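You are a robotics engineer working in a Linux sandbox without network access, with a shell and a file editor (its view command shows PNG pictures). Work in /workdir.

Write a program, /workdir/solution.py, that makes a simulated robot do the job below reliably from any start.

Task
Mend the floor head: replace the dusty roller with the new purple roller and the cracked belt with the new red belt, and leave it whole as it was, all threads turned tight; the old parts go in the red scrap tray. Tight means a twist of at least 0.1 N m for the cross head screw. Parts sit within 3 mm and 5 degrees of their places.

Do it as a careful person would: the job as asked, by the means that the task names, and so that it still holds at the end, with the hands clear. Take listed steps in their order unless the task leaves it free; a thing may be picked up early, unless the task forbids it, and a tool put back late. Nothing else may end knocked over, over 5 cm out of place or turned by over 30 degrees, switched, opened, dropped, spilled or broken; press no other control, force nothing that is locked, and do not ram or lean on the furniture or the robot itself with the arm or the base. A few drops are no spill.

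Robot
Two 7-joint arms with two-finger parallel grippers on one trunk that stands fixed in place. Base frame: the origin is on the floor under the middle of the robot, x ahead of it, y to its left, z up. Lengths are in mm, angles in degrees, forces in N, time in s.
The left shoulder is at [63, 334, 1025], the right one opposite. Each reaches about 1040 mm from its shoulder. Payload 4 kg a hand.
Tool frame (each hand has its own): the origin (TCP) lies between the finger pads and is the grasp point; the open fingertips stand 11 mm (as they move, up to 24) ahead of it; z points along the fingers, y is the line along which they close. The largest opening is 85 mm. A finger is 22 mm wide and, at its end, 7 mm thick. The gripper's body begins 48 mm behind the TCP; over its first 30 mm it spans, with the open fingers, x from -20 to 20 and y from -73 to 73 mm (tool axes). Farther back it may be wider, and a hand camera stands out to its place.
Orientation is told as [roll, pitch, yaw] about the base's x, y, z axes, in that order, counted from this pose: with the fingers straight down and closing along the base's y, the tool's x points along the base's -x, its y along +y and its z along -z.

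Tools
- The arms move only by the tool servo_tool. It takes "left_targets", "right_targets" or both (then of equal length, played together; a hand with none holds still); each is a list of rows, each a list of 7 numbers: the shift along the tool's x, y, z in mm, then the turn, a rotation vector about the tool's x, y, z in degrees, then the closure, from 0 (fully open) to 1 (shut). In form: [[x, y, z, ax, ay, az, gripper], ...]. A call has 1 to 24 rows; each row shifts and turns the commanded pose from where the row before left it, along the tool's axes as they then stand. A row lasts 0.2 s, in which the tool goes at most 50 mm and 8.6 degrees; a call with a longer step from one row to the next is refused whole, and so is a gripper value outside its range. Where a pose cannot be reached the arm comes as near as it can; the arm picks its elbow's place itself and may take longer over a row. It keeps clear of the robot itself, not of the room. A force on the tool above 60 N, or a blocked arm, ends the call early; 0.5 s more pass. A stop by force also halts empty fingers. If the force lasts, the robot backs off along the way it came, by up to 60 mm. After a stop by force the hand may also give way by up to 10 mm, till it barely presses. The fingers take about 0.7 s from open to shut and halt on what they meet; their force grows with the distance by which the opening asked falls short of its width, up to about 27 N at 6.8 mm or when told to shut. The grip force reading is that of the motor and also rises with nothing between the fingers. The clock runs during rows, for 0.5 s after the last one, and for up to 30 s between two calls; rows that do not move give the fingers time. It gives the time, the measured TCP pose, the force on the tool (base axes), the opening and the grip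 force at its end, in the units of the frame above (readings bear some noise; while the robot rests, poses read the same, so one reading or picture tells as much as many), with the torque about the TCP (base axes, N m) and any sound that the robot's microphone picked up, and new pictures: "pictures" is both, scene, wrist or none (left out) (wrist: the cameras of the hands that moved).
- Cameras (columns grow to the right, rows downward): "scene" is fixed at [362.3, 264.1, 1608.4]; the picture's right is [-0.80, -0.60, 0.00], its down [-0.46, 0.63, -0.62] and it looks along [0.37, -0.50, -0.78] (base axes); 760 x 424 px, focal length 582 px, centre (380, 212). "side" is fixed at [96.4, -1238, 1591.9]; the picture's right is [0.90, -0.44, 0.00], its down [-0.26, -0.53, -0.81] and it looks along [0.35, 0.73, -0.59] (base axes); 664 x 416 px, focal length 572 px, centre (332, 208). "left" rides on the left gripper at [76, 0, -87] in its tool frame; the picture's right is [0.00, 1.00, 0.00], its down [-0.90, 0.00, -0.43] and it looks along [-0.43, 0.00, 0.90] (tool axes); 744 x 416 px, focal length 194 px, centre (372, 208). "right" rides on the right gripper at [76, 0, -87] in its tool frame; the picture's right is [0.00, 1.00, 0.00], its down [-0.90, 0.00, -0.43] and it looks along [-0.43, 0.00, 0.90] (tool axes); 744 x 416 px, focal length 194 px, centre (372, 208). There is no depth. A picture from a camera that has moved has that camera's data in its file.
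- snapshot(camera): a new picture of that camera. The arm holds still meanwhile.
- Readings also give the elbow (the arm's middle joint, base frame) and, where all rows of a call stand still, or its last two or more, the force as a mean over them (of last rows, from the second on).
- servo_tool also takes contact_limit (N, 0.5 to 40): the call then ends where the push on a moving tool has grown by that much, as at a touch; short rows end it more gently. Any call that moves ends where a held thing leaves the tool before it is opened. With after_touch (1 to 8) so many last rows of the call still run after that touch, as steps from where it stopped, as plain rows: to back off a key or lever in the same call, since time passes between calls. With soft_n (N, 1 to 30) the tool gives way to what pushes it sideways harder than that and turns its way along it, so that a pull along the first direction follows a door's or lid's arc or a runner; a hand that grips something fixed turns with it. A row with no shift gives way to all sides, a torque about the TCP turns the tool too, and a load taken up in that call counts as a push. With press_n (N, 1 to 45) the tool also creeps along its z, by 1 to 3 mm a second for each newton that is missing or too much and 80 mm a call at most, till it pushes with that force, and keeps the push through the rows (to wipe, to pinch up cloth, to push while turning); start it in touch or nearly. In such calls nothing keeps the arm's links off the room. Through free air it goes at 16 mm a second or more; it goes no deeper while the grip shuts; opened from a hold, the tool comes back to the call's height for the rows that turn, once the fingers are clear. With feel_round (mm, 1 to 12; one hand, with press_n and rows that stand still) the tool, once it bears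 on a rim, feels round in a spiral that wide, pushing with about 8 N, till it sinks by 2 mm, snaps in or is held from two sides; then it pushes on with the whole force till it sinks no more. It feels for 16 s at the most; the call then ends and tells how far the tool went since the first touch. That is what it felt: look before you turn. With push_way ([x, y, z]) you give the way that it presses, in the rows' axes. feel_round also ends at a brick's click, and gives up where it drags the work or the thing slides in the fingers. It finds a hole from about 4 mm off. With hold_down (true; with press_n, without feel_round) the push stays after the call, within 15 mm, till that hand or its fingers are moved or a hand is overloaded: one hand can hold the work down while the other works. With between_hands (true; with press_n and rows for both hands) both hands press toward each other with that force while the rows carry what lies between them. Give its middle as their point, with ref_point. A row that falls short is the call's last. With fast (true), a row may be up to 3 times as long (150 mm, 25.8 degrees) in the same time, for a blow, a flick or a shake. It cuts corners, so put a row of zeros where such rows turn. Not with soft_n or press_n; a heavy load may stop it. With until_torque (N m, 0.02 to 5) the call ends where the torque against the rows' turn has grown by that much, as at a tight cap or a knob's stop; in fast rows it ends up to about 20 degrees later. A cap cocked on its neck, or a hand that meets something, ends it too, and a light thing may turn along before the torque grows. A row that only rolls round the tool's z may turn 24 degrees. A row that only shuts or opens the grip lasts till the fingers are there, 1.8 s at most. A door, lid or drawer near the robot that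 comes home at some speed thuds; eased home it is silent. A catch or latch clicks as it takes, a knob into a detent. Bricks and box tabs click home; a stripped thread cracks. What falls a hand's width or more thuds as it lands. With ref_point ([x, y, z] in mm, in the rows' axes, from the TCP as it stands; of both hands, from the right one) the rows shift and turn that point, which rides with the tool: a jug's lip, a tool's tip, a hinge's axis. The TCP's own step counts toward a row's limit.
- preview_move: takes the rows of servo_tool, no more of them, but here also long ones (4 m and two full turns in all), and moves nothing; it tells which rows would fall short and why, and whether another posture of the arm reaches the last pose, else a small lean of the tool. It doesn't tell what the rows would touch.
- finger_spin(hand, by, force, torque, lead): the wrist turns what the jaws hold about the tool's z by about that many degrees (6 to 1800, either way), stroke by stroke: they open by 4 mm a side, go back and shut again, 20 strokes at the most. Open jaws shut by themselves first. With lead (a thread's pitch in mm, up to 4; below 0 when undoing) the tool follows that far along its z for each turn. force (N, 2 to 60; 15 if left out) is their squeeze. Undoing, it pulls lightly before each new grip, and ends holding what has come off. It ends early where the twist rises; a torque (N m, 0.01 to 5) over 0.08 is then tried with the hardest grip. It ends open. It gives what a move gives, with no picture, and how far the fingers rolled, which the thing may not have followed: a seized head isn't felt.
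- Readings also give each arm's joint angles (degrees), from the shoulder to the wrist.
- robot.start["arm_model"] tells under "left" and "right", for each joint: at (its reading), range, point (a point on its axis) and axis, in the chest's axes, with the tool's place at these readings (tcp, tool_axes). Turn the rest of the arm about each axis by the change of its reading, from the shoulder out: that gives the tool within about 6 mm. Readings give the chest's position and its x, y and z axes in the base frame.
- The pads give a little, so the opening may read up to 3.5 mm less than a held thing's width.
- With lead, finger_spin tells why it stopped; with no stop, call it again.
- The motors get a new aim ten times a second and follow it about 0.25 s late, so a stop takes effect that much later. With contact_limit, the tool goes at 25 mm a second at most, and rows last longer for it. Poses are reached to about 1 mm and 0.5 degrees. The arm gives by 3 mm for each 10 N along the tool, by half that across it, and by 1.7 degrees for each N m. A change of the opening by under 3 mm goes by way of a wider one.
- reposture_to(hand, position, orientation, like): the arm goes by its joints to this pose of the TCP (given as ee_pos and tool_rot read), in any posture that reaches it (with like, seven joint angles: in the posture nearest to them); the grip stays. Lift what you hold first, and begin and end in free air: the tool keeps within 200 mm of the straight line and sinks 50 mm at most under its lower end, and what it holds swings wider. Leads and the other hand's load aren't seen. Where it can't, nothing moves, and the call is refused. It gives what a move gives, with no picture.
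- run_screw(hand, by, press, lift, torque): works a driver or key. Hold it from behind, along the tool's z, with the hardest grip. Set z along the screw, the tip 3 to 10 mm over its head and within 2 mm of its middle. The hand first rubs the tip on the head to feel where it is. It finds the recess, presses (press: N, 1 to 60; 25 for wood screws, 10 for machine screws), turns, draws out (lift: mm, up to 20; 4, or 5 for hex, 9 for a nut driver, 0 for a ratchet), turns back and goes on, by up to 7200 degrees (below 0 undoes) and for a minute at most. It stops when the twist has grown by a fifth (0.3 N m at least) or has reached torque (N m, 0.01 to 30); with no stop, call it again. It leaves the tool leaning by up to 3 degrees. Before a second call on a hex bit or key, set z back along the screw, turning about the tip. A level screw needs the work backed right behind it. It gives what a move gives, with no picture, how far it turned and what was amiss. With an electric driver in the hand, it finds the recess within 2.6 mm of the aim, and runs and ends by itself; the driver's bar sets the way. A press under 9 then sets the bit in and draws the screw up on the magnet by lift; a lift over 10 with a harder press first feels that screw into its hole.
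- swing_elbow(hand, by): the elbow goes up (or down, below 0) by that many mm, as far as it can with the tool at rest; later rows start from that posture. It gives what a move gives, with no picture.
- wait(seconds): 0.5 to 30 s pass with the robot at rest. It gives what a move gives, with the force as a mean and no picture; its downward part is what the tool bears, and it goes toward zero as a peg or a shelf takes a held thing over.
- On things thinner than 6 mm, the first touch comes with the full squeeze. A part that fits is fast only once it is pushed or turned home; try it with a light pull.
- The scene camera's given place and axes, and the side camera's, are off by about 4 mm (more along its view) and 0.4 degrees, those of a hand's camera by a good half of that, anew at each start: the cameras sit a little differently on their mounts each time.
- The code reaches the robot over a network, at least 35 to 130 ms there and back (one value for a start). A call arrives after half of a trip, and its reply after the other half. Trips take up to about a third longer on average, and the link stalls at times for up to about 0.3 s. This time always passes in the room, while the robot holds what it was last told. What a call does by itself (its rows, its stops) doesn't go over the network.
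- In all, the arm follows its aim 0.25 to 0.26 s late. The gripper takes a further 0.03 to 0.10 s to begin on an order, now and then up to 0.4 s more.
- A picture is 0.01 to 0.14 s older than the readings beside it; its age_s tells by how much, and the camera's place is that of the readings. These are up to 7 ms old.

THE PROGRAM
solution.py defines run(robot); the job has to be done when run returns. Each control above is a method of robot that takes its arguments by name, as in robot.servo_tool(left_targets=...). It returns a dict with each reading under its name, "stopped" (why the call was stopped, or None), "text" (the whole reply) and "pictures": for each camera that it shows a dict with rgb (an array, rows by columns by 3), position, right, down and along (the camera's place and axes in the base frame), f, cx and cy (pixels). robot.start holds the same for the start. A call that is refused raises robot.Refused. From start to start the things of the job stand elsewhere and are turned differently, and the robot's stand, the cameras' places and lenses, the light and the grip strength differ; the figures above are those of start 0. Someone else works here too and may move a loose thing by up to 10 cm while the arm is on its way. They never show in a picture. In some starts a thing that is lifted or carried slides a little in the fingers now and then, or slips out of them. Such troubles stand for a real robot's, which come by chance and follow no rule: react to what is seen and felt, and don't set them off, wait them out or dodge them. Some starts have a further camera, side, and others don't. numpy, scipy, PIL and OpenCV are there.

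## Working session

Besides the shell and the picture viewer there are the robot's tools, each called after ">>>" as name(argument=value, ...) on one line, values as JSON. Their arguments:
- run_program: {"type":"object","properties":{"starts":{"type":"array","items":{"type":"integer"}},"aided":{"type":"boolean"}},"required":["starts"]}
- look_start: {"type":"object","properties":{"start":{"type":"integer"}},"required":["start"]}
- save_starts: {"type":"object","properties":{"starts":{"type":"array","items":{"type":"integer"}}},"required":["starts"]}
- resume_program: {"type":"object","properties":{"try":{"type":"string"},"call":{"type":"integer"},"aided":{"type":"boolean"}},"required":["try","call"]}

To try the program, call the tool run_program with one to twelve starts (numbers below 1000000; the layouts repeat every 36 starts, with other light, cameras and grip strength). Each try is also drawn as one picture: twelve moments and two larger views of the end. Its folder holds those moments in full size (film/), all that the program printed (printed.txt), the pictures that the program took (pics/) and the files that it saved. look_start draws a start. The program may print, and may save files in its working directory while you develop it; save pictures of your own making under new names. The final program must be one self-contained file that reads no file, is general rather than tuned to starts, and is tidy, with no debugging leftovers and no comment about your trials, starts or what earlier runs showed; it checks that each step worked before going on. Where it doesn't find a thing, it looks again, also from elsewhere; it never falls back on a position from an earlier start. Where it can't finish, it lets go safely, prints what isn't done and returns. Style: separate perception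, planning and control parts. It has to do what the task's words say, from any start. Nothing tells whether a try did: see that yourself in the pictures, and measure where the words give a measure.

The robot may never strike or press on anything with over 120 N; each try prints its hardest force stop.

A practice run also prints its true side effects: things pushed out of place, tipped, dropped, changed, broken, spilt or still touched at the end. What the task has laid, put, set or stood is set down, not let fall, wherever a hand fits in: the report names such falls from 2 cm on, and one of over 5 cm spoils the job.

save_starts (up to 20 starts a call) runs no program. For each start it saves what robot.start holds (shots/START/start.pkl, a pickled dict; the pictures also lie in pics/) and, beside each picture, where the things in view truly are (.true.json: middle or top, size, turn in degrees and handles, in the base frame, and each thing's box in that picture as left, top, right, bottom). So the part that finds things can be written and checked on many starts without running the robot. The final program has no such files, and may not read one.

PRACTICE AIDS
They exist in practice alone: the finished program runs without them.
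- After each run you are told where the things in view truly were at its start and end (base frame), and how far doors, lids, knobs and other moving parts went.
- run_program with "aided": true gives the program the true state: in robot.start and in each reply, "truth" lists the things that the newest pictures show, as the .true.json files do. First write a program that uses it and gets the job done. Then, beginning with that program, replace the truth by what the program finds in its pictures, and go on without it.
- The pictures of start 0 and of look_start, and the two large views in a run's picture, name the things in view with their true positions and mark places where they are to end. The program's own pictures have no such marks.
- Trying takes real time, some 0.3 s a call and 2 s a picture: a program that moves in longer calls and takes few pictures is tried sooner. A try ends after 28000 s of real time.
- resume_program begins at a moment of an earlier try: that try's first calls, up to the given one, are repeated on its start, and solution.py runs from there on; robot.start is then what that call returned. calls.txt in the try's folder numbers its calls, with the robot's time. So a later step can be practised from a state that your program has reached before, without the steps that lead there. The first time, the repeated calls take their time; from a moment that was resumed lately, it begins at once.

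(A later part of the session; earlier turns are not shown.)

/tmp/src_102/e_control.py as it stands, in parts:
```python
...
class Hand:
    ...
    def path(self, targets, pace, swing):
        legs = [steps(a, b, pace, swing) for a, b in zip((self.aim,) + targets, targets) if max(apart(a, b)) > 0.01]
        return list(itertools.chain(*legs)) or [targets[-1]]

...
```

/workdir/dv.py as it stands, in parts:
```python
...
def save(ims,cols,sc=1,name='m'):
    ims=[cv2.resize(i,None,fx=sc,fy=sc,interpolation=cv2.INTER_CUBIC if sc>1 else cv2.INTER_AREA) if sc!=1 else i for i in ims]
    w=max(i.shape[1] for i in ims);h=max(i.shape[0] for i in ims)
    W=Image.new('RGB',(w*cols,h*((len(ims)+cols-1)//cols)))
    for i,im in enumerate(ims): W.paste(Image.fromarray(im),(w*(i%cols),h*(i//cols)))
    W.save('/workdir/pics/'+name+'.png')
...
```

```bash
cd /workdir; cat src/f_job.py | head -420
```

```text
# ======================================================================================
# Handling: looking, picking up and setting down
# ======================================================================================

REST = {"left": shift(430, 400, 1050) @ turn(z=90) @ DOWN, "right": shift(500, -480, 1050) @ turn(z=20) @ DOWN}
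REST_JOINTS = {"left": [8, 12, 4, 92, -1, 76, 87], "right": [10, 25, 45, 80, -18, 82, -125]}
SURVEYS = [[shift(x, y, 1010) @ turn(y=-6) @ turn(z=yaw) @ DOWN for x, y, yaw in stops] for stops in (
    ((640, -500, 5), (640, -280, 10), (620, -70, 20)),
    ((560, -30, 30), (700, -200, 20), (700, -420, 10), (560, -620, 5)))]
# Yaw, lean about x, lean about y and distance of the views that tie each camera to its hand.
CALIBRATION = {
    "right": ((10, 0, 0, 165), (90, 0, -28, 185), (180, -25, 0, 180), (180, 30, 0, 180), (270, 0, 0, 175)),
    "left": ((0, -20, -30, 200), (90, -35, 0, 180), (180, 0, -25, 190), (240, -25, -25, 205))}
MEETING = shift(-50, 180, 110)
STAGES = {"left": shift(-70, 235, 140), "right": shift(0, 136, 140)}
WAY_TO_TRAY = ((-70, -270), (10, -150), (-80, -50), (10, 60), (-70, 150))
HOVER = 40.0
PLATE_LIFT = 11.0
ATTEMPTS = 7
TIGHT = 0.16
SCREW_SEARCH = ((0, 0), (0, 0), (1.3, 0), (-1.3, 0), (0, 1.2), (0, -1.2))
STAND_SEARCH = ((0, 0), (0, 0), (0, 1.5), (1.5, 0), (-1.5, 0), (0, -1.5), (3.5, 0), (-3.5, 0), (0, 3), (0, -3))
ROLLER_WIGGLES = ((1.0, 0), (1.5, 2), (1.5, -4), (2.0, 4), (2.5, -6), (2.5, 6))


class Handler:
    """The two hands at the bench."""

    def __init__(self, robot):
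        self.link = Link(robot)
        self.left, self.right = Hand(self.link, "left"), Hand(self.link, "right")
        self.bench = None
        self.earlier_views = []

    def look(self, hand, at=None):
        """Take a picture with a hand's camera; at is a held thing that is meant to show in it."""
        blockers = []
        for each in (self.left, self.right):
            boxes = hand_boxes(each.width)[:10 if each is hand else None]
            if each.load and each.load.kind is not at:
                boxes += moved(each.load.kind.solids, each.load.grip)
            blockers += [Box(solid.pose, solid.half + 1.5) for solid in moved(boxes, each.pose)]
        return View(self.link.ask("snapshot", camera=hand.side)["pictures"][hand.side], hand, blockers)

    def travel(self, hand, goal):
        gently = {"pace": 25, "swing": 6} if hand.load else {}
        hand.move(*self.bench.route(hand.side, hand.aim, goal, hand.body()), **gently)

    def can_travel(self, hand, goal, *further):
        """Whether a hand gets to a goal and on through further poses, with some turn of the wrist to spare."""
        route = [*self.bench.route(hand.side, hand.aim, goal, hand.body()), *further]
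        return hand.reaches(*route, route[-1] @ turn(z=10), route[-1] @ turn(z=-10))

    def withdraw(self, hand):
        """Take a hand to its rest, and its arm back into the usual posture if the wrist has flipped over."""
        with suppress(FellShort):
            self.travel(hand, REST[hand.side])
        if np.abs(hand.reading("joint angles") - REST_JOINTS[hand.side]).max() > 70:
            hand.reposture(REST[hand.side], REST_JOINTS[hand.side])

    def survey(self, stops):
        views = []
        for stop in stops:
            self.right.move(raised("right", self.right.aim, stop[2, 3]), stop,
                            opening=None if self.right.load else FULL_OPENING)
            views.append(self.look(self.right))
        return views

    def look_down_on(self, points):
        hand, views = self.right, []
        for point in points:
            self.travel(hand, self.bench.vantage(point, hand.body() + hand_boxes(FULL_OPENING)))
            hand.spread(FULL_OPENING)
            views.append(self.look(hand))
        return views

    def look_at(self, pose, all_round=False):
        """Look at a place from two sides, or from four."""
        asides = [(0, y, 0) for y in sorted((-55, 55), key=lambda y: abs(pose[1, 3] + y - self.right.aim[1, 3]))]
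        if all_round:
            asides = [(0, 80, 0), (-80, 0, 0), (0, -80, 0), (110, 0, 0)]
        return self.look_down_on(place(pose) + asides)

    def look_for_changes(self):
        """Take the pictures of the way to the tray once more."""
        hand, views = self.right, []
        for earlier in self.earlier_views:
            self.travel(hand, earlier.tool)
            hand.spread(FULL_OPENING)
            views.append(self.look(hand))
            views[-1].compare(earlier, self.bench.table + HEAD_HEIGHT / 2)
        return views

    def spot(self, kind, views):
        """Note where the views show a thing; tell whether they do."""
        bench = self.bench
        found = locate(views, kind, bench.table, bench.screens(kind), bench.pose(kind), kind.name in bench.fallen)
        if found is not None:
            self.bench.note(kind, found)
        return found is not None

    def find(self, kind):
        """Look for a thing where it was last seen, then over the whole bench, then from elsewhere."""
        def look_closely():
            views = self.look_at(self.bench.pose(kind), all_round=kind is BELT or kind.name in self.bench.fallen)
            if kind is BELT:
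                self.bench.map_table(views, place(self.bench.pose(kind)), 90)
            return self.spot(kind, views)

        last = self.bench.pose(kind)
        if kind.colour == "changed":
            seen = self.spot(kind, self.look_for_changes())
        else:
            seen = last is not None and look_closely() or any(self.spot(kind, self.survey(stops)) for stops in SURVEYS)
            if seen and (last is None or apart(last, self.bench.pose(kind))[0] > 80):
                look_closely()
        if not seen:
            raise Setback(f"the {kind.name} is not to be seen")
        return self.bench.pose(kind)

    def has_moved(self, kind):
        """Whether the right hand, now that it has come near, sees a thing no longer where it was."""
        bench = self.bench
        return not still_there(self.look(self.right), kind, bench.pose(kind), bench.table, bench.solids(kind))

    def take(self, kind, grasps):
        """Shut the right hand on a thing that was just found."""
        hand, pose = self.right, self.bench.pose(kind)
        for grasp in self.bench.ranked(kind, pose, grasps(pose))[:60]:
            target = pose @ grasp.tool
            start, *way_in = (eased("right", target @ shift(z=-back)) for back in (75, 45, 28, 0))
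            if hand.reaches(start, target):
                break
        else:
            raise Setback(f"the {kind.name} is out of reach")
        hand.spread(grasp.opening)
        self.travel(hand, start)
        if kind.name not in self.bench.fallen and self.has_moved(kind):
            raise Setback(f"the {kind.name} is no longer where it was")
        if hand.home_in(*way_in, pace=5, touch=3):
            short = apart(hand.pose, target)[0]
            hand.move(hand.aim @ shift(z=-1), settle=0)
            if short > (12 if kind is PLATE else 9):
                self.bench.failed_grasps.append(target)
                raise Setback(f"something is in the way of the {kind.name}")
        self.bench.failed_grasps.append(target)
        hand.grip(kind, pose, grasp.width)
        self.bench.failed_grasps.pop()
        x, _, z = place(inv(target) @ hand.pose)
        hand.load_pose = hand.pose @ inv(grasp.tool @ canted(-grasp.cant) @ shift(x, 0, z))
        self.bench.forget(kind)

    def lift(self, hand, height):
        start = hand.aim
        if hand.shove(z=height, pace=4, touch=12):
            name = hand.load.kind.name
            hand.move(start, pace=3, touch=15)
            self.let_go(hand)
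            raise Stuck(f"the {name} is stuck")

    def gauge(self, holder, watcher=None):
        """Measure how a hand's load sits in its fingers."""
        kind = holder.load.kind
        found = in_fingers(self.look(watcher or holder, kind), holder)
        if found.share < 0.3:
            raise Setback(f"the {kind.name} does not sit right in the fingers")
        holder.load_pose = found.pose

    def let_go(self, hand, gap=14, back=45):
        """Open the fingers and draw them back from their load."""
        self.bench.note(hand.load.kind, hand.load_pose)
        hand.release(hand.width + gap)
        hand.move(eased(hand.side, hand.aim @ shift(z=-back)), pace=12)

    def set_down_here(self, hand):
        hand.shove(z=self.bench.table - hand.pose[2, 3], pace=2.5, touch=2)
        self.let_go(hand)

    def set_down(self, pose, gap, insist):
        """Lower the right hand's load till it stands and let go; tell whether there was a clear place under it."""
        hand, target, kind = self.right, self.right.holding_at(pose), self.right.load.kind
        self.travel(hand, shift(z=HOVER) @ target)
        touched = hand.move(shift(z=-10 - 30 * insist) @ target, pace=3, touch=2)
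        as_planned = abs(hand.pose[2, 3] - target[2, 3]) < 15
        if not (touched and (as_planned or insist)):
            hand.shove(z=30)
            return False
        self.let_go(hand, gap)
        if not as_planned:
            self.bench.fallen.add(kind.name)
        return True

    def within_reach(self, poses):
        """Those of the first few poses to which the right hand can bring its load."""
        hand = self.right
        return (pose for pose in itertools.islice(poses, 40) if self.can_travel(hand, hand.holding_at(pose)))

    def set_down_at_one_of(self, poses, gap=14):
        """If the load touches down out of turn at a second place too, it only sits askew in the fingers."""
        refused = []
        elsewhere = (pose for pose in poses if all(np.hypot(*apart(pose, other)) > 50 for other in refused))
        for pose in self.within_reach(elsewhere):
            if self.set_down(pose, gap, insist=bool(refused)):
                return
            refused.append(pose)
        raise Setback(f"there is no room for the {self.right.load.kind.name}")

    def park(self):
        """Leave the right hand's load on the table, after a look at what lies there. The plate stays on the head."""
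        kind, grip, _ = self.right.load
        if kind is PLATE:
            self.set_down_here(self.right)
            return
        for other in self.bench.beside_head():
            self.spot(other, self.look_at(self.bench.pose(other)))
        self.set_down_at_one_of(self.bench.parking(kind, grip))

    def pick_up(self, kind, grasps, height):
        """Find a thing and lift it with the right hand, unless that holds it already."""
        if not self.right.load:
            self.find(kind)
            self.take(kind, grasps)
            self.lift(self.right, height)

    def recover(self):
        """After a setback: note what was lost and free empty hands."""
        self.link.act("wait", seconds=1)
        for hand in (self.left, self.right):
            if hand.lost_load:
                self.bench.note_fall(hand.load.kind, hand.load_pose)
                hand.load = None
            if not hand.load and apart(hand.aim, REST[hand.side])[0] > 20:
                hand.release(hand.width + 8 * (hand.closure == 1))
                with suppress(Setback):
                    hand.move(eased(hand.side, hand.aim @ shift(z=-50)), pace=5, touch=15)
        if not self.left.load and self.bench:
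            self.withdraw(self.left)


# ======================================================================================
# The job
# ======================================================================================

class Job(Handler):
    """The steps of the repair. Each one can be begun anew after a setback."""

    def __init__(self, robot):
        super().__init__(robot)
        self.driver_home = None
        self.driving_in = False
        self.tight = [True] * len(SCREW_HEADS)
        self.old_roller_places = itertools.cycle((ROLLER_SEAT, ROLLER_PERCH))

    def calibrate(self, hand, head, views=()):
        """Look at the head from several sides and fit it together with the camera's mount."""
        views, focus = list(views), apply(head, (-5, 68, 4))
        for yaw, lean_x, lean_y, reach in CALIBRATION[hand.side]:
            tool = (shift(*focus) @ turn(lean_x, lean_y) @ turn(z=yaw) @ DOWN
                    @ shift(*-CAMERA_ON_HAND) @ shift(z=-reach))
            if not overreach(hand.side, tool):
                self.travel(hand, tool)
                views.append(self.look(hand))
        found = fit(views, HEAD, head, (20, 20, 20, 0, 0, 5), calibrate=True)
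        if found.share < 0.6:
            raise Setback("the pictures of the floor head do not agree")
        return found.pose

    def size_up(self):
        """Find the head and the things about it, and tie both cameras to it."""
        for hand in (self.left, self.right):
            hand.reposture(REST[hand.side], REST_JOINTS[hand.side])
        views = []
        for stops in SURVEYS:
            views += self.survey(stops)
            found = search(views, HEAD, range(610, 860, 25))
            if convincing(found):
                break
        else:
            raise Setback("the floor head is not to be seen")
        self.bench = Bench(found.pose)
        self.spot(DRIVER, views)
        self.bench = Bench(self.calibrate(self.right, found.pose, views))
        self.bench.map_table(views, place(self.bench.head), np.inf)
        self.bench.note(PLATE, self.bench.head @ PLATE_SEAT)
        self.bench.note(COVER, self.bench.head @ COVER_SEAT)
        for kind in (DRIVER, TRAY, ROLLER, BELT):
            self.spot(kind, views)
        if self.bench.pose(DRIVER) is None:
            self.find(DRIVER)
        self.bench.fixtures += moved([DRIVER_STAND], self.bench.pose(DRIVER))
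        self.withdraw(self.right)
        fix = shift(*(place(self.bench.head) - place(self.calibrate(self.left, self.bench.head))))
        self.left.base_fix, self.left.aim = fix @ self.left.base_fix, fix @ self.left.aim
        self.withdraw(self.left)

    def make_room(self):
        """Lay the new belt aside if it lies where the sole plate is to rest."""
        if not self.right.load:
            self.find(BELT)
            if not self.bench.plate_would_bar_belt():
                return
            self.take(BELT, belt_grasps)
            self.lift(self.right, 45)
        self.park()

    # ---- screws

    def take_driver(self):
        if not self.right.load:
            self.find(DRIVER)
            self.take(DRIVER, driver_grasps)
            if self.driver_home is None:
                self.driver_home = self.right.load_pose
            self.lift(self.right, 90)

    def driver_at(self, point):
        """The tool pose that holds the driver upright with its tip at a point of the head's frame."""
        return self.right.holding_at(self.bench.head @ shift(*(point - DRIVER_TIP)))

    def gauge_driver(self):
        """Measure how the driver sits in the fingers, again if it has swung; its bit shows best over the cover."""
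        hand = self.right
        for x in (-62, -62, -35, -62, -90, -62):
            self.travel(hand, self.driver_at(apply(COVER_SEAT, (x, -2.5, 22))))
            before, pose = hand.load_pose, driver_in_fingers(self.look(hand, DRIVER), hand.load_pose)
            if pose is not None:
                hand.load_pose = pose
                if apart(before, pose)[1] < 3:
                    return
        raise Setback("the screwdriver's bit is not to be seen")

    def push_way_bar(self):
        """The left fingertips push the bar's green end in while the right hand holds the driver out to them."""
        self.gauge_driver()
        driver = self.bench.head @ shift(-65, 118, 216) @ turn(z=80)
        self.travel(self.right, self.right.holding_at(driver))
        bar = shift(*apply(self.right.load_pose, DRIVER_BAR)) @ attitude(driver)
        far, near, home = (bar @ shift(x=gap) @ turn(y=75) @ DOWN @ shift(z=-FINGERTIP) for gap in (130, 40, 5))
        self.left.move(far, near, opening=0)
        self.left.move(home, pace=2, touch=4, settle=0)
        self.driving_in = "click" in self.link.reply["text"]
        self.left.move(far, REST["left"])
        if not self.driving_in:
            raise Setback("the driver's way bar did not click over")

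    def set_bit(self, point):
        """Lower the bit onto a screw's head."""
        self.gauge_driver()
        above, *way_down = (self.driver_at(point + (0, 0, height)) for height in (14, 8, 3, -9))
        self.travel(self.right, above)
        self.right.home_in(*way_down, point=apply(self.right.load.grip, DRIVER_TIP), pace=2, touch=2)

    def bit_height(self):
        """The height of the bit's tip over the top of a tight screw."""
        return apply(inv(self.bench.head) @ self.right.load_pose, DRIVER_TIP)[2] - SCREW_HEADS[0, 2]

    def undo_screw(self, point, again):
        """Pressing runs the driver; a screw that comes out raises the bit. Tell whether the screw is loose."""
        self.set_bit(point)
        heights = []
        while len(heights) < 3 or heights[-1] - heights[-2] > 0.4:
            self.right.press(10, 7)
            heights.append(self.bit_height())
        note("heights", np.array(heights))
        return heights[-1] - min(heights) > 2 or again and heights[-1] > 0.6

    def tighten_screw(self, point):
        """Run the screw in till the twist rises, which a slow turn of the hand watches for. Tell whether it did."""
        self.set_bit(point + (0, 0, 5))
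        heights = [self.bit_height()]
        for rows in (8, 8, 24, 12):
            twisted = self.right.press(10, rows, swivel=-0.2, until_torque=TIGHT)
            heights.append(self.bit_height())
            note("heights", np.array(heights), twisted)
            if twisted and heights[-1] < 0.5:
                return True
            if len(heights) > 2 and heights[-2] - heights[-1] < 0.5 and not twisted:
                break
        return False

    def turn_screws(self, inward):
        self.take_driver()
        if inward and not self.driving_in:
            self.push_way_bar()
        for number, point in enumerate(SCREW_HEADS):
            for attempt, offset in enumerate(SCREW_SEARCH):
                if self.tight[number] != inward:
                    aim = point + (*offset, 0)
                    self.tight[number] = self.tighten_screw(aim) if inward else not self.undo_screw(aim, attempt > 0)
                    self.right.shove(z=24, pace=6)
            if self.tight[number] != inward:
                raise Setback("a screw does not turn")

    def sink_driver(self, x, y):
        """Lower the bit into the stand's hole, giving way wherever it binds; tell whether it went all the way in."""
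        hand = self.right

        def height():
            return hand.pose[2, 3] - target[2, 3]

        self.gauge_driver()
        target = hand.holding_at(self.driver_home @ shift(x, y))
        self.travel(hand, shift(z=85) @ target)
        hand.home_in(*(shift(z=z) @ target for z in (76, 69, 58, 46)),
                     point=apply(hand.load.grip, DRIVER_TIP), pace=3, touch=3)
        for way_past_rim in ({}, {"feel_round": 2}):
            if 50 < height() < 62:
                note("rim", height())
                hand.press(4, 6, **way_past_rim)
        heights = [50, height()]
        while 4 < heights[-1] < heights[-2] - 0.5:
            hand.move(shift(z=-2 - heights[-1]) @ hand.pose, pace=4, touch=2 * len(heights) + 1)
            heights.append(height())
        note("sink", np.array(heights))
        return heights[-1] < 10

    def return_driver(self):
        hand = self.right
        if not hand.holds(DRIVER):
            return
```

```bash
cd /workdir; cat > /tmp/mont.py <<'EOF'
import sys,glob,os
from PIL import Image, ImageDraw
d=sys.argv[1]; calls=[int(x) for x in sys.argv[3:]]
snaps=[int(l.split()[0]) for l in open(d+'/calls.txt') if 'snapshot' in l]
pics=sorted(p for p in glob.glob(d+'/pics/*.png') if not os.path.basename(p).startswith('000_'))
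print(len(snaps),len(pics))
ims=[]
for c in calls:
    im=Image.open(pics[snaps.index(c)]).convert('RGB'); ImageDraw.Draw(im).text((5,5),f"{c} {os.path.basename(pics[snaps.index(c)])}",fill=(255,255,0)); ims.append(im)
w,h=ims[0].size
M=Image.new('RGB',(w*2,h*((len(ims)+1)//2)))
for i,im in enumerate(ims): M.paste(im,((i%2)*w,(i//2)*h))
M.save(sys.argv[2])
EOF
for s in 297 304 308; do echo $s; grep snapshot runs/102_start$s/calls.txt | awk '{printf "%s ",$1}'; echo; done
python /tmp/mont.py runs/102_start304 /tmp/m304.png 42 63 85 107 362 365
python /tmp/mont.py runs/102_start297 /tmp/m297.png 344 348 377
python /tmp/mont.py runs/102_start308 /tmp/m308.png 196 216 220 222
```

```text
297
4 6 8 10 12 14 16 18 22 24 26 28 32 34 36 38 43 59 61 65 73 84 95 106 117 129 131 135 147 149 153 161 163 172 174 176 178 180 193 201 203 205 207 209 228 236 238 242 248 250 271 273 275 277 281 290 305 324 338 340 342 344 348 359 361 363 365 369 377 394 396 400 407 426 428 430 432 436 444 459 461 463 465 469 477 485 496 504 514 524 534 
304
4 6 8 10 12 14 16 18 22 24 26 28 32 34 36 38 42 52 54 56 58 63 74 76 78 80 85 96 98 100 102 107 120 122 124 126 131 149 151 155 163 174 185 195 197 208 219 232 234 238 250 252 256 264 266 275 277 279 281 283 296 304 306 308 310 312 332 340 342 346 352 354 356 358 360 362 365 367 386 388 390 392 396 405 420 439 453 455 457 459 463 470 489 491 493 495 499 507 524 526 528 530 534 542 550 560 570 580 590 
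308
4 6 8 10 12 14 16 18 22 24 26 28 32 34 36 38 40 42 46 54 64 75 86 97 104 117 119 123 135 137 141 149 151 159 161 163 165 167 180 188 190 192 194 196 214 216 218 220 222 237 239 241 243 245 264 272 274 278 284 286 303 305 307 309 313 322 337 356 370 372 374 376 380 387 406 408 410 412 416 424 439 441 443 445 449 457 465 473 483 493 503 513 
109 109
91 91
92 92
```

View /tmp/m304.png

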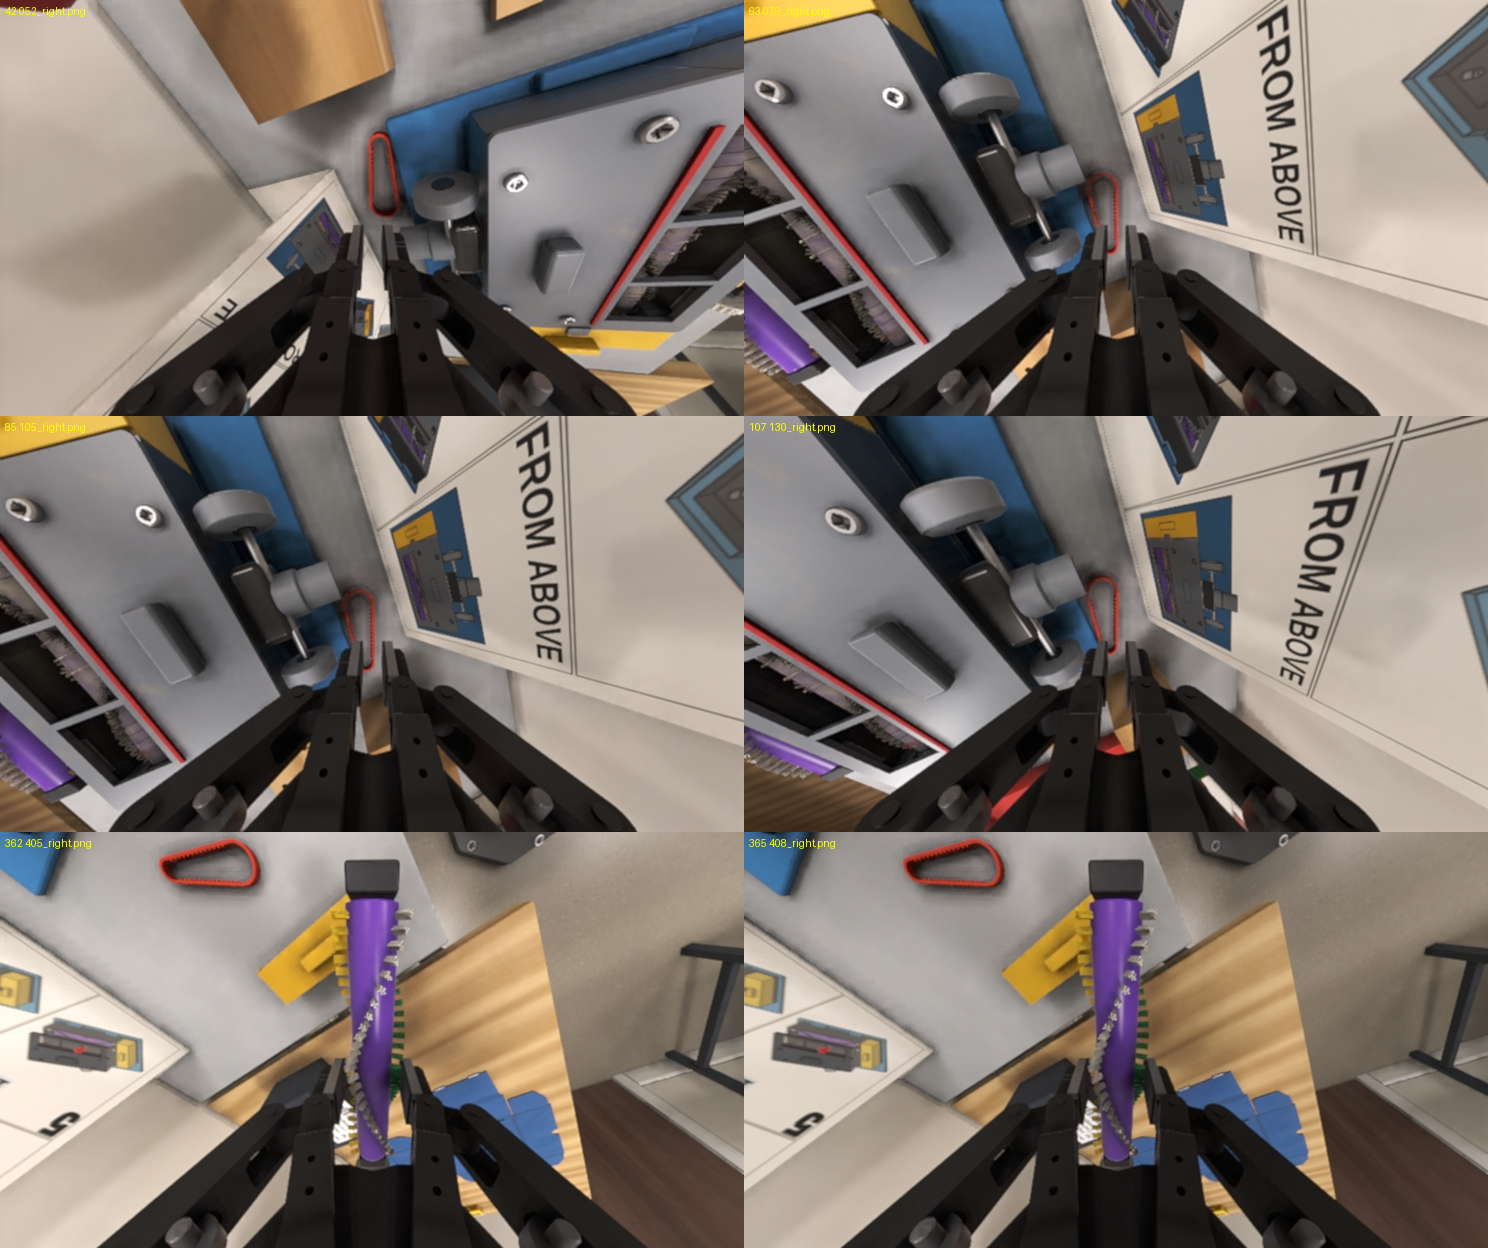

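View /tmp/m297.png

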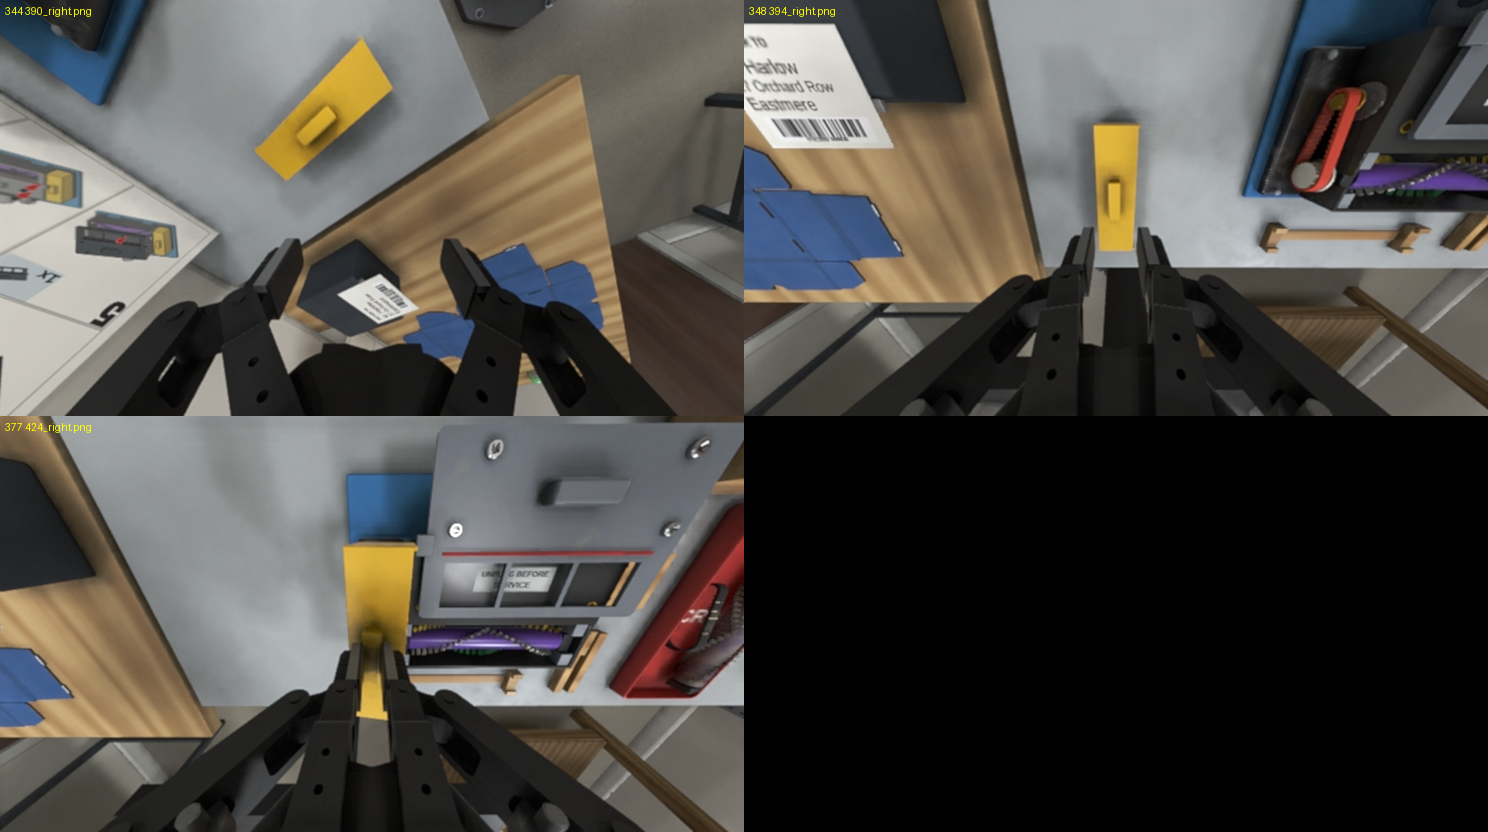

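View /tmp/m308.png

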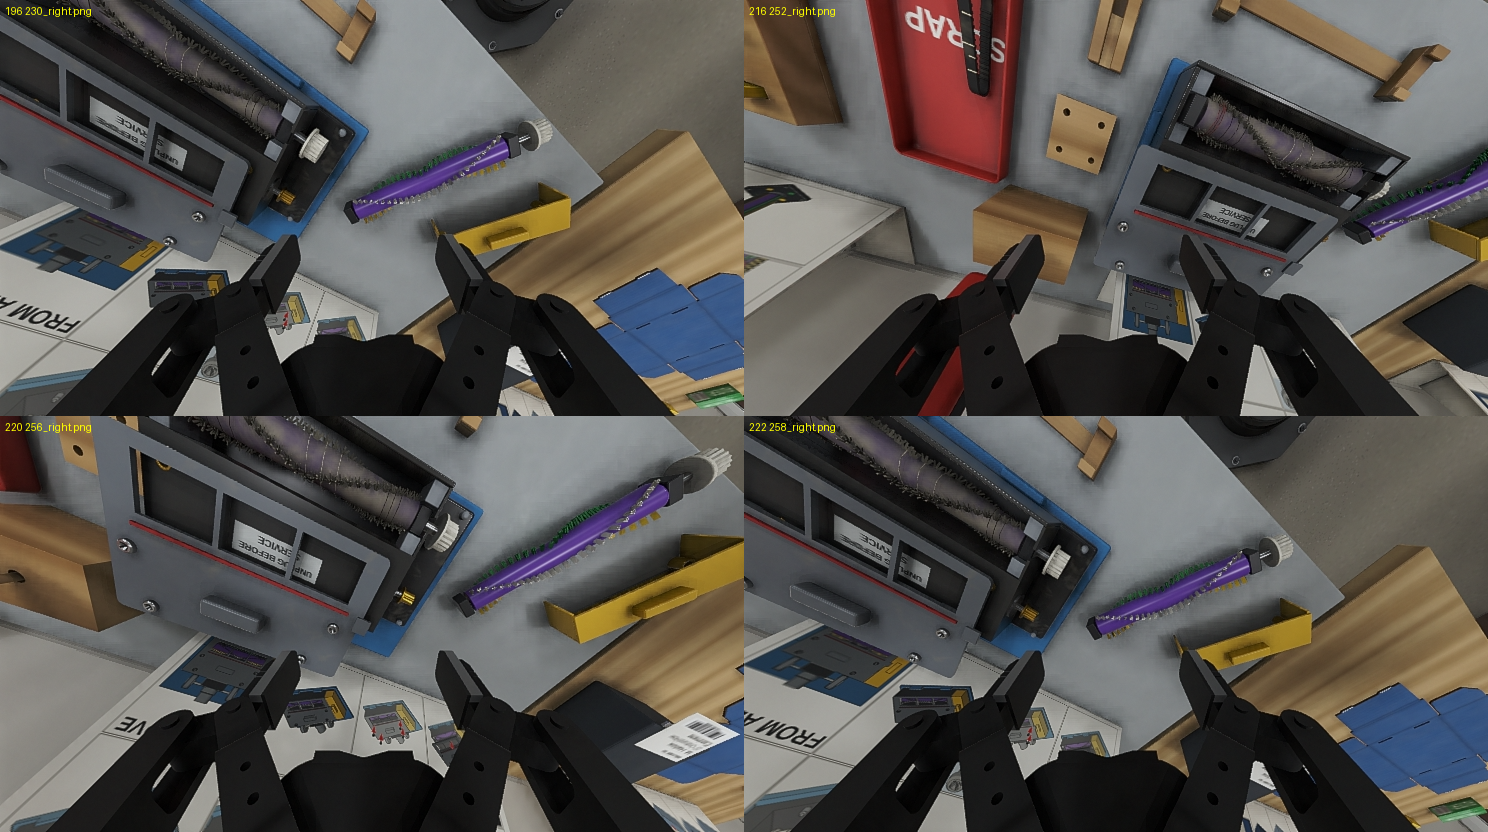

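```bash
cd /workdir; sed -n 420,760p src/f_job.py
```

```text
            return
        for offset in STAND_SEARCH:
            if self.sink_driver(*offset):
                self.let_go(hand, gap=30, back=70)
                self.withdraw(hand)
                return
            hand.shove(z=self.driver_home[2, 3] + 85 - hand.load_pose[2, 3], pace=8)
        raise Setback("the screwdriver does not go into its stand")

    # ---- taking apart

    def carry_plate(self, goal):
        """Bring the plate over a place. Its screws ride loose in it, so it is kept level and just clear of the head."""
        hand, head = self.right, self.bench.head
        if not hand.load:
            self.find(PLATE)
            self.take(PLATE, plate_grasps)
            hand.load_pose = shift(z=hand.pose[2, 3] - PLATE_HOLD - hand.load_pose[2, 3]) @ hand.load_pose
        self.lift(hand, head[2, 3] + PLATE_LIFT - hand.load_pose[2, 3])
        way = (head @ shift(z=PLATE_LIFT - stop[2, 3]) @ stop for stop in (shift(10, -18) @ PLATE_SEAT, goal))
        if hand.move(*map(hand.holding_at, way), pace=5, touch=4):
            self.park()
            raise Setback("the sole plate caught on something")

    def take_off_plate(self):
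        """Rest the plate on the back of the head. If it does not come away, the screws are undone once more."""
        if any(self.tight):
            self.turn_screws(inward=False)
        self.return_driver()
        try:
            self.carry_plate(PLATE_REST)
        except Stuck:
            self.tight = [True] * len(SCREW_HEADS)
            raise
        self.park()

    def fetch_cover(self, height):
        """Lift the cover by its handle. One that has fallen over is first stood up, a turn at a time."""
        for _ in range(4):
            self.pick_up(COVER, cover_grasps, height)
            if self.right.load.grip[2, 2] < -0.8:
                return
            self.park()
            if self.bench.pose(COVER)[2, 2] < 0.8:
                self.bench.fallen.add(COVER.name)
        raise Setback("the belt cover does not stand up")

    def take_off_cover(self):
        self.fetch_cover(55)
        self.park()

    def eye_way_to_tray(self):
        """See where the tray is, and keep the pictures: an old part that falls on the way will show against them."""
        self.earlier_views = self.look_down_on(apply(self.bench.head, [(x, y, 0) for x, y in WAY_TO_TRAY]))
        if not self.spot(TRAY, self.earlier_views[:2]):
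            self.find(TRAY)

    def scrap(self, aside):
        """Lay the right hand's load in the tray, after a last look from above it."""
        hand, (kind, grip, _) = self.right, self.right.load

        def places():
            return self.bench.tray_places(kind, grip, aside, hand.load_pose)

        for pose in itertools.islice(self.within_reach(places()), 1):
            self.travel(hand, shift(z=HOVER) @ hand.holding_at(pose))
        if self.has_moved(TRAY):
            note("TRAY MOVED")
            self.find(TRAY)
        self.set_down_at_one_of(places(), gap=7)
        if kind.name in self.bench.fallen:
            raise Setback(f"the {kind.name} may not lie in the tray")

    def pull_off_belt(self):
        """Hook a fingertip into the narrow gap behind the old belt, pinch the belt and pull it off its pulleys."""
        hand, head = self.right, self.bench.head

        def fingertip_at(y, z, lean=0):
            return head @ shift(1, y, z) @ turn(x=-lean) @ shift(0, 8, FINGERTIP) @ turn(z=180) @ DOWN

        hand.spread(16)
        self.travel(hand, fingertip_at(112, 35, 25))
        hand.home_in(fingertip_at(112, 12, 25))
        hand.move(fingertip_at(112, -12, 25), pace=3, touch=4)
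        hand.move(fingertip_at(116, -12, 25), fingertip_at(116, -12), pace=2, swing=3, touch=15)
        hand.move(fingertip_at(116, -33), pace=3, touch=15)
        hand.move(fingertip_at(114, -33), opening=0)
        hand.grip(OLD_BELT, head @ shift(y=3) @ BELT_SEAT, BELT_WIDTH)
        hand.move(fingertip_at(128, -33), pace=2, touch=15)

    def scrap_belt(self):
        hand = self.right
        if not hand.load:
            if OLD_BELT.name in self.bench.fallen:
                self.find(OLD_BELT)
                if self.bench.in_tray(OLD_BELT):
                    return
                self.take(OLD_BELT, belt_grasps)
            else:
                self.eye_way_to_tray()
                self.pull_off_belt()
            self.lift(hand, 50)
        self.scrap(26)

    def take_roller(self, kind):
        """No fingers fit beside a roller in the head: the left hand raises it by its pulley for the right one."""
        left, right, head, pose = self.left, self.right, self.bench.head, self.bench.pose(kind)
        if not self.bench.in_channel(pose):
            self.take(kind, roller_grasps)
            return
        end = max(apply(inv(head) @ pose, ROLLER_MIDDLE + [(0, -105, 0), (0, 105, 0)]), key=lambda point: point[1])
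        pulley, lifted = (head @ shift(*point) @ turn(x=-35) @ turn(z=90) @ DOWN @ shift(z=-16)
                          for point in (end, (-38, end[1] - 4, 34)))
        middle = head @ shift(-38.5, 13, 7) @ turn(x=14)
        hold = middle @ turn(z=90) @ DOWN @ shift(z=-18)
        right.spread(45)
        self.travel(right, shift(y=-40) @ hold @ shift(z=-80))
        left.spread(42)
        self.travel(left, pulley @ shift(z=-60))
        left.home_in(pulley @ shift(z=-30), pulley, pace=4, touch=5)
        left.grip(kind, pose, 31)
        try:
            if left.move(shift(z=12) @ left.aim, lifted, pace=3, touch=25):
                raise Setback(f"the {kind.name} is jammed")
            right.move(hold @ shift(z=-60))
            right.home_in(hold @ shift(z=-30), hold, pace=4, touch=5)
            right.grip(kind, middle @ shift(y=end[1] - 131), ROLLER_WIDTH)
            self.bench.forget(kind)
        except Setback:
            right.move(hold @ shift(z=-60), opening=45)
            left.move(pulley, pace=3, touch=10)
            raise
        finally:
            left.release(45)
        left.move(left.aim @ shift(z=-70), pace=15)
        self.withdraw(left)

    def scrap_roller(self):
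        """A roller that has fallen back into the head hardly shows as a change; the fingers feel for its pulley."""
        if not self.right.load:
            if OLD_ROLLER.name not in self.bench.fallen:
                self.eye_way_to_tray()
            if not (OLD_ROLLER.name in self.bench.fallen and self.spot(OLD_ROLLER, self.look_for_changes())):
                self.bench.note(OLD_ROLLER, self.bench.head @ next(self.old_roller_places))
            if self.bench.in_tray(OLD_ROLLER):
                return
            self.take_roller(OLD_ROLLER)
            self.lift(self.right, 50)
        self.scrap(-18)

    # ---- putting together

    def off_seat(self, kind, seat):
        """How a part is seen to sit, as its pose in the frame of its place."""
        target = self.bench.head @ seat
        others = [solid for other, pose in self.bench.things.values()
                  if other.name not in (kind.name, ROLLER.name, BELT.name) for solid in moved(other.solids, pose)]
        found = fit(self.look_at(target), kind, target, (5, 5, 0, 0, 0, 3), others)
        note("seated", kind.name, place(inv(target) @ found.pose), rotvec(inv(target) @ found.pose), found[1:], _tru(kind))
        if not convincing(found):
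            raise Setback(f"the {kind.name} is not to be seen in its place")
        return inv(target) @ found.pose

    def press_home(self, kind, seat, spots):
        """Press on spots of a part with shut fingers and check that they lie as low as they should."""
        hand, target = self.right, self.bench.head @ seat
        hand.spread(0)
        for force in (5, 15):
            heights = []
            for spot in spots:
                top = target @ shift(*spot) @ turn(z=90) @ DOWN @ shift(z=-FINGERTIP)
                hand.move(shift(z=40) @ top)
                hand.move(shift(z=-8) @ top, pace=4, touch=force)
                heights.append(hand.pose[2, 3] - top[2, 3])
                hand.move(shift(z=40) @ top, settle=0)
            note("press heights", kind.name, np.array(heights))
            if max(np.abs(heights)) < 2.5:
                return
        raise Setback(f"the {kind.name} is not down in its place")

    def roller_sits_right(self):
        """Measure how the new roller sits in the fingers; tell whether that suits its slots."""
        hand = self.right
        self.gauge(hand)
        level, roll = unrolled(DOWN @ hand.load.grip)
        hand.load_pose = hand.pose @ DOWN @ level @ turn(y=np.clip(roll, -20, 20))
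        return fit_for_slots(hand.load.grip)

    def fetch_roller(self, above):
        """Bring the new roller over its place with its square ends level; each new grip lessens its roll."""
        hand = self.right
        for _ in range(4):
            if not hand.load:
                self.find(ROLLER)
                self.take_roller(ROLLER)
                self.lift(hand, 45)
            if self.roller_sits_right():
                self.travel(hand, hand.holding_at(above))
                if self.roller_sits_right():
                    return
            self.park()
        raise Setback("the new roller does not sit right in the fingers")

    def fit_roller(self):
        """Wiggle the roller's ends into their slots till the fingers meet the housing; it slides down from there."""
        hand, seat = self.right, self.bench.head @ ROLLER_SEAT

        def sunk():
            return hand.load_pose[2, 3] < seat[2, 3] + 24.5

        self.fetch_roller(shift(z=60) @ seat)
        hand.move(hand.holding_at(shift(z=50) @ seat), pace=8, swing=3)
        hand.home_in(*(hand.holding_at(seat @ shift(0, 0.3, height)) for height in (42, 34, 16)), pace=2, touch=1.5)
        for radius, roll in ROLLER_WIGGLES:
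            if not sunk():
                height = hand.load_pose[2, 3] - seat[2, 3]
                ring = [seat @ shift(radius * np.cos(angle), radius * np.sin(angle), height) @ turn(y=roll)
                        for angle in np.radians(range(0, 400, 40))]
                hand.push((0, 0, -1), 2.5, hand.path(tuple(map(hand.holding_at, ring)), 5, 5), soft_n=3)
                note("roller wiggle", place(inv(seat) @ hand.load_pose))
        hand.press(4, 8, soft_n=1)
        note("roller", place(inv(seat) @ hand.load_pose))
        if not sunk():
            hand.shove(z=25, pace=5)
            raise Setback("the new roller's ends missed their slots")
        self.let_go(hand, gap=3.3)
        self.bench.fallen.add(ROLLER.name)
        self.press_home(ROLLER, ROLLER_SEAT, [(0, y, ROLLER_WIDTH / 2) for y in (-62, 62)])
        self.bench.note(ROLLER, seat)

    def gauge_belt(self, holder):
        """A pinched belt shows its loop to its own hand's camera, one held by its faces only to the other hand's."""
        watcher, side = (self.left, 1) if holder is self.right else (self.right, -1)
        self.withdraw(watcher)
        self.travel(holder, self.bench.head @ STAGES[holder.side] @ turn(z=180) @ DOWN)
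        if holder.pinching:
            self.gauge(holder)
            return
        watcher.spread(40)
        self.travel(watcher, shift(*place(holder.load_pose)) @ attitude(self.bench.head) @ shift(50, 83 * side, -25)
                    @ turn(x=-55 * side) @ DOWN)
        self.gauge(holder, watcher)
        self.withdraw(watcher)

    def pass_belt(self, giver, taker, tools):
        """The taker shuts on the belt's faces in one of some tool poses, told in the belt's frame."""
        belt, giving_hand = giver.load_pose, moved(hand_boxes(giver.width + 12), giver.pose)
        for tool in self.bench.meetings([belt @ tool for tool in tools], giving_hand):
            if self.can_travel(taker, tool @ shift(z=-90), tool):
                break
        else:
            raise Setback("the hands cannot meet to pass the new belt")
        taker.spread(28)
        self.travel(taker, tool @ shift(z=-90))
        taker.move(tool @ shift(z=-45))
        if taker.home_in(tool, pace=5, touch=3):
            raise Setback("the fingers ran into the new belt")
        taker.grip(BELT, belt, BELT_WIDTH)
        giver.release(giver.width + 12)
        giver.move(giver.aim @ shift(z=-30), giver.aim @ shift(z=-130), pace=20)

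    def hand_belt_over(self):
        """The left hand takes the belt by the end that sticks out of the right hand."""
        grip = self.right.load.grip
        holds = belt_end_holds(1 if apply(inv(grip), (0, 0, 20))[0] < -5 else -1)
        yaw = 270 - heading(DOWN @ grip @ holds[0], axis=2)
        self.travel(self.right, self.bench.head @ MEETING @ turn(x=45) @ turn(z=yaw) @ DOWN)
        self.pass_belt(self.right, self.left, holds)

    def take_belt_back(self):
        """The right hand takes the belt by its middle, as it must to push it onto the pulleys."""
        left = self.left
        self.gauge_belt(left)
        yaw = 90 if left.load.grip[2, 0] < 0 else -90
        offer = left.holding_at(self.bench.head @ MEETING @ shift(y=30) @ turn(x=55) @ turn(z=yaw))
        offers = (offer @ turn(z=roll) for roll in (0, -20, 20, -40, 40))
        self.travel(left, next((tool for tool in offers if self.can_travel(left, tool)), offer))
        self.pass_belt(left, self.right, [shift(8, 0, -9.5) @ turn(z=180) @ DOWN @ shift(z=-FINGERTIP)])

    def fetch_belt(self, above):
        """Get the new belt into the right hand in a measured grip that suits the pulleys."""
        hand = self.right
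        if not self.left.load:
            self.pick_up(BELT, belt_grasps, 45)
        for _ in range(3):
            if self.left.load:
                self.take_belt_back()
            self.gauge_belt(hand)
            if hand.load.grip[2, 2] > 0 and not hand.pinching:
                hand.load_pose = hand.load_pose @ turn(x=180)
            if fit_for_pulleys(hand.load.grip) and hand.reaches(hand.holding_at(above)):
                return
            self.hand_belt_over()
        raise Setback("the new belt does not sit right in the fingers")

    def nudge_belt_home(self):
        """Till the belt is seen in its place, push on both its ends with shut fingertips."""
        hand, seat = self.right, self.bench.head @ BELT_SEAT
        fingers = turn(y=-18) @ turn(x=-35) @ turn(z=180) @ DOWN @ shift(0, -7, -FINGERTIP)
        depths = [1, 2, 3]
        while not in_place(self.off_seat(BELT, BELT_SEAT)):
            if not depths:
                raise Setback("the new belt is not in its place")
            gaps = 14, 7, -depths.pop(0)
            hand.spread(0)
            for x in (-51, 51, -51):
                beside, *way_in = (seat @ shift(x, BELT_WIDTH / 2 + gap) @ fingers for gap in gaps)
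                self.travel(hand, shift(z=45) @ beside)
                hand.home_in(beside, *way_in, pace=3, touch=3)
                hand.move(beside, shift(z=45) @ beside, pace=8)

    def fit_belt(self):
        """Lower the belt beside its pulleys and push it sideways onto them."""
        hand, seat = self.right, self.bench.head @ BELT_SEAT
        above, outward = seat @ shift(0, 17, 45), seat[:3, 1]
        self.fetch_belt(above)
        self.travel(hand, hand.holding_at(above))
        hand.move(hand.holding_at(seat @ shift(y=17)), pace=4, touch=4)
        hand.home_in(*(hand.holding_at(seat @ shift(0, y, 1)) for y in (15, 12.5, 5)), pace=1.5, touch=2)
        hand.push(-outward, 4, [hand.aim] * 4, feel_round=4)
        note("belt", place(inv(seat) @ hand.load_pose), rotvec(inv(seat) @ hand.load_pose))
        out = (inv(seat) @ hand.load_pose)[1, 3]
        if out > 2.5:
            hand.shove(*outward * (17 - out), pace=3)
            hand.shove(z=45, pace=5)
            raise Setback("the new belt does not go onto its pulleys")
        self.bench.note(BELT, hand.load_pose)
        hand.release(13.5)
        hand.shove(*outward * 2)
        hand.shove(z=50, pace=4)
        self.nudge_belt_home()

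    def settle(self, seat, way_down, spots):
        """Let the held part find its place under a light, yielding push, and check that it has."""
        hand, target, kind = self.right, self.bench.head @ seat, self.right.load.kind
        self.gauge(hand)
        tools = [hand.holding_at(target @ shift(0, y, z)) for y, z in way_down]
        hand.move(tools[0], swing=3)
        heights = [np.inf, way_down[0][1]]
        while 6 < heights[-1] < heights[-2] - 4:
            hand.home_in(*(tool for tool in tools[1:] if tool[2, 3] < hand.pose[2, 3] + 2), pace=3, touch=3)
```

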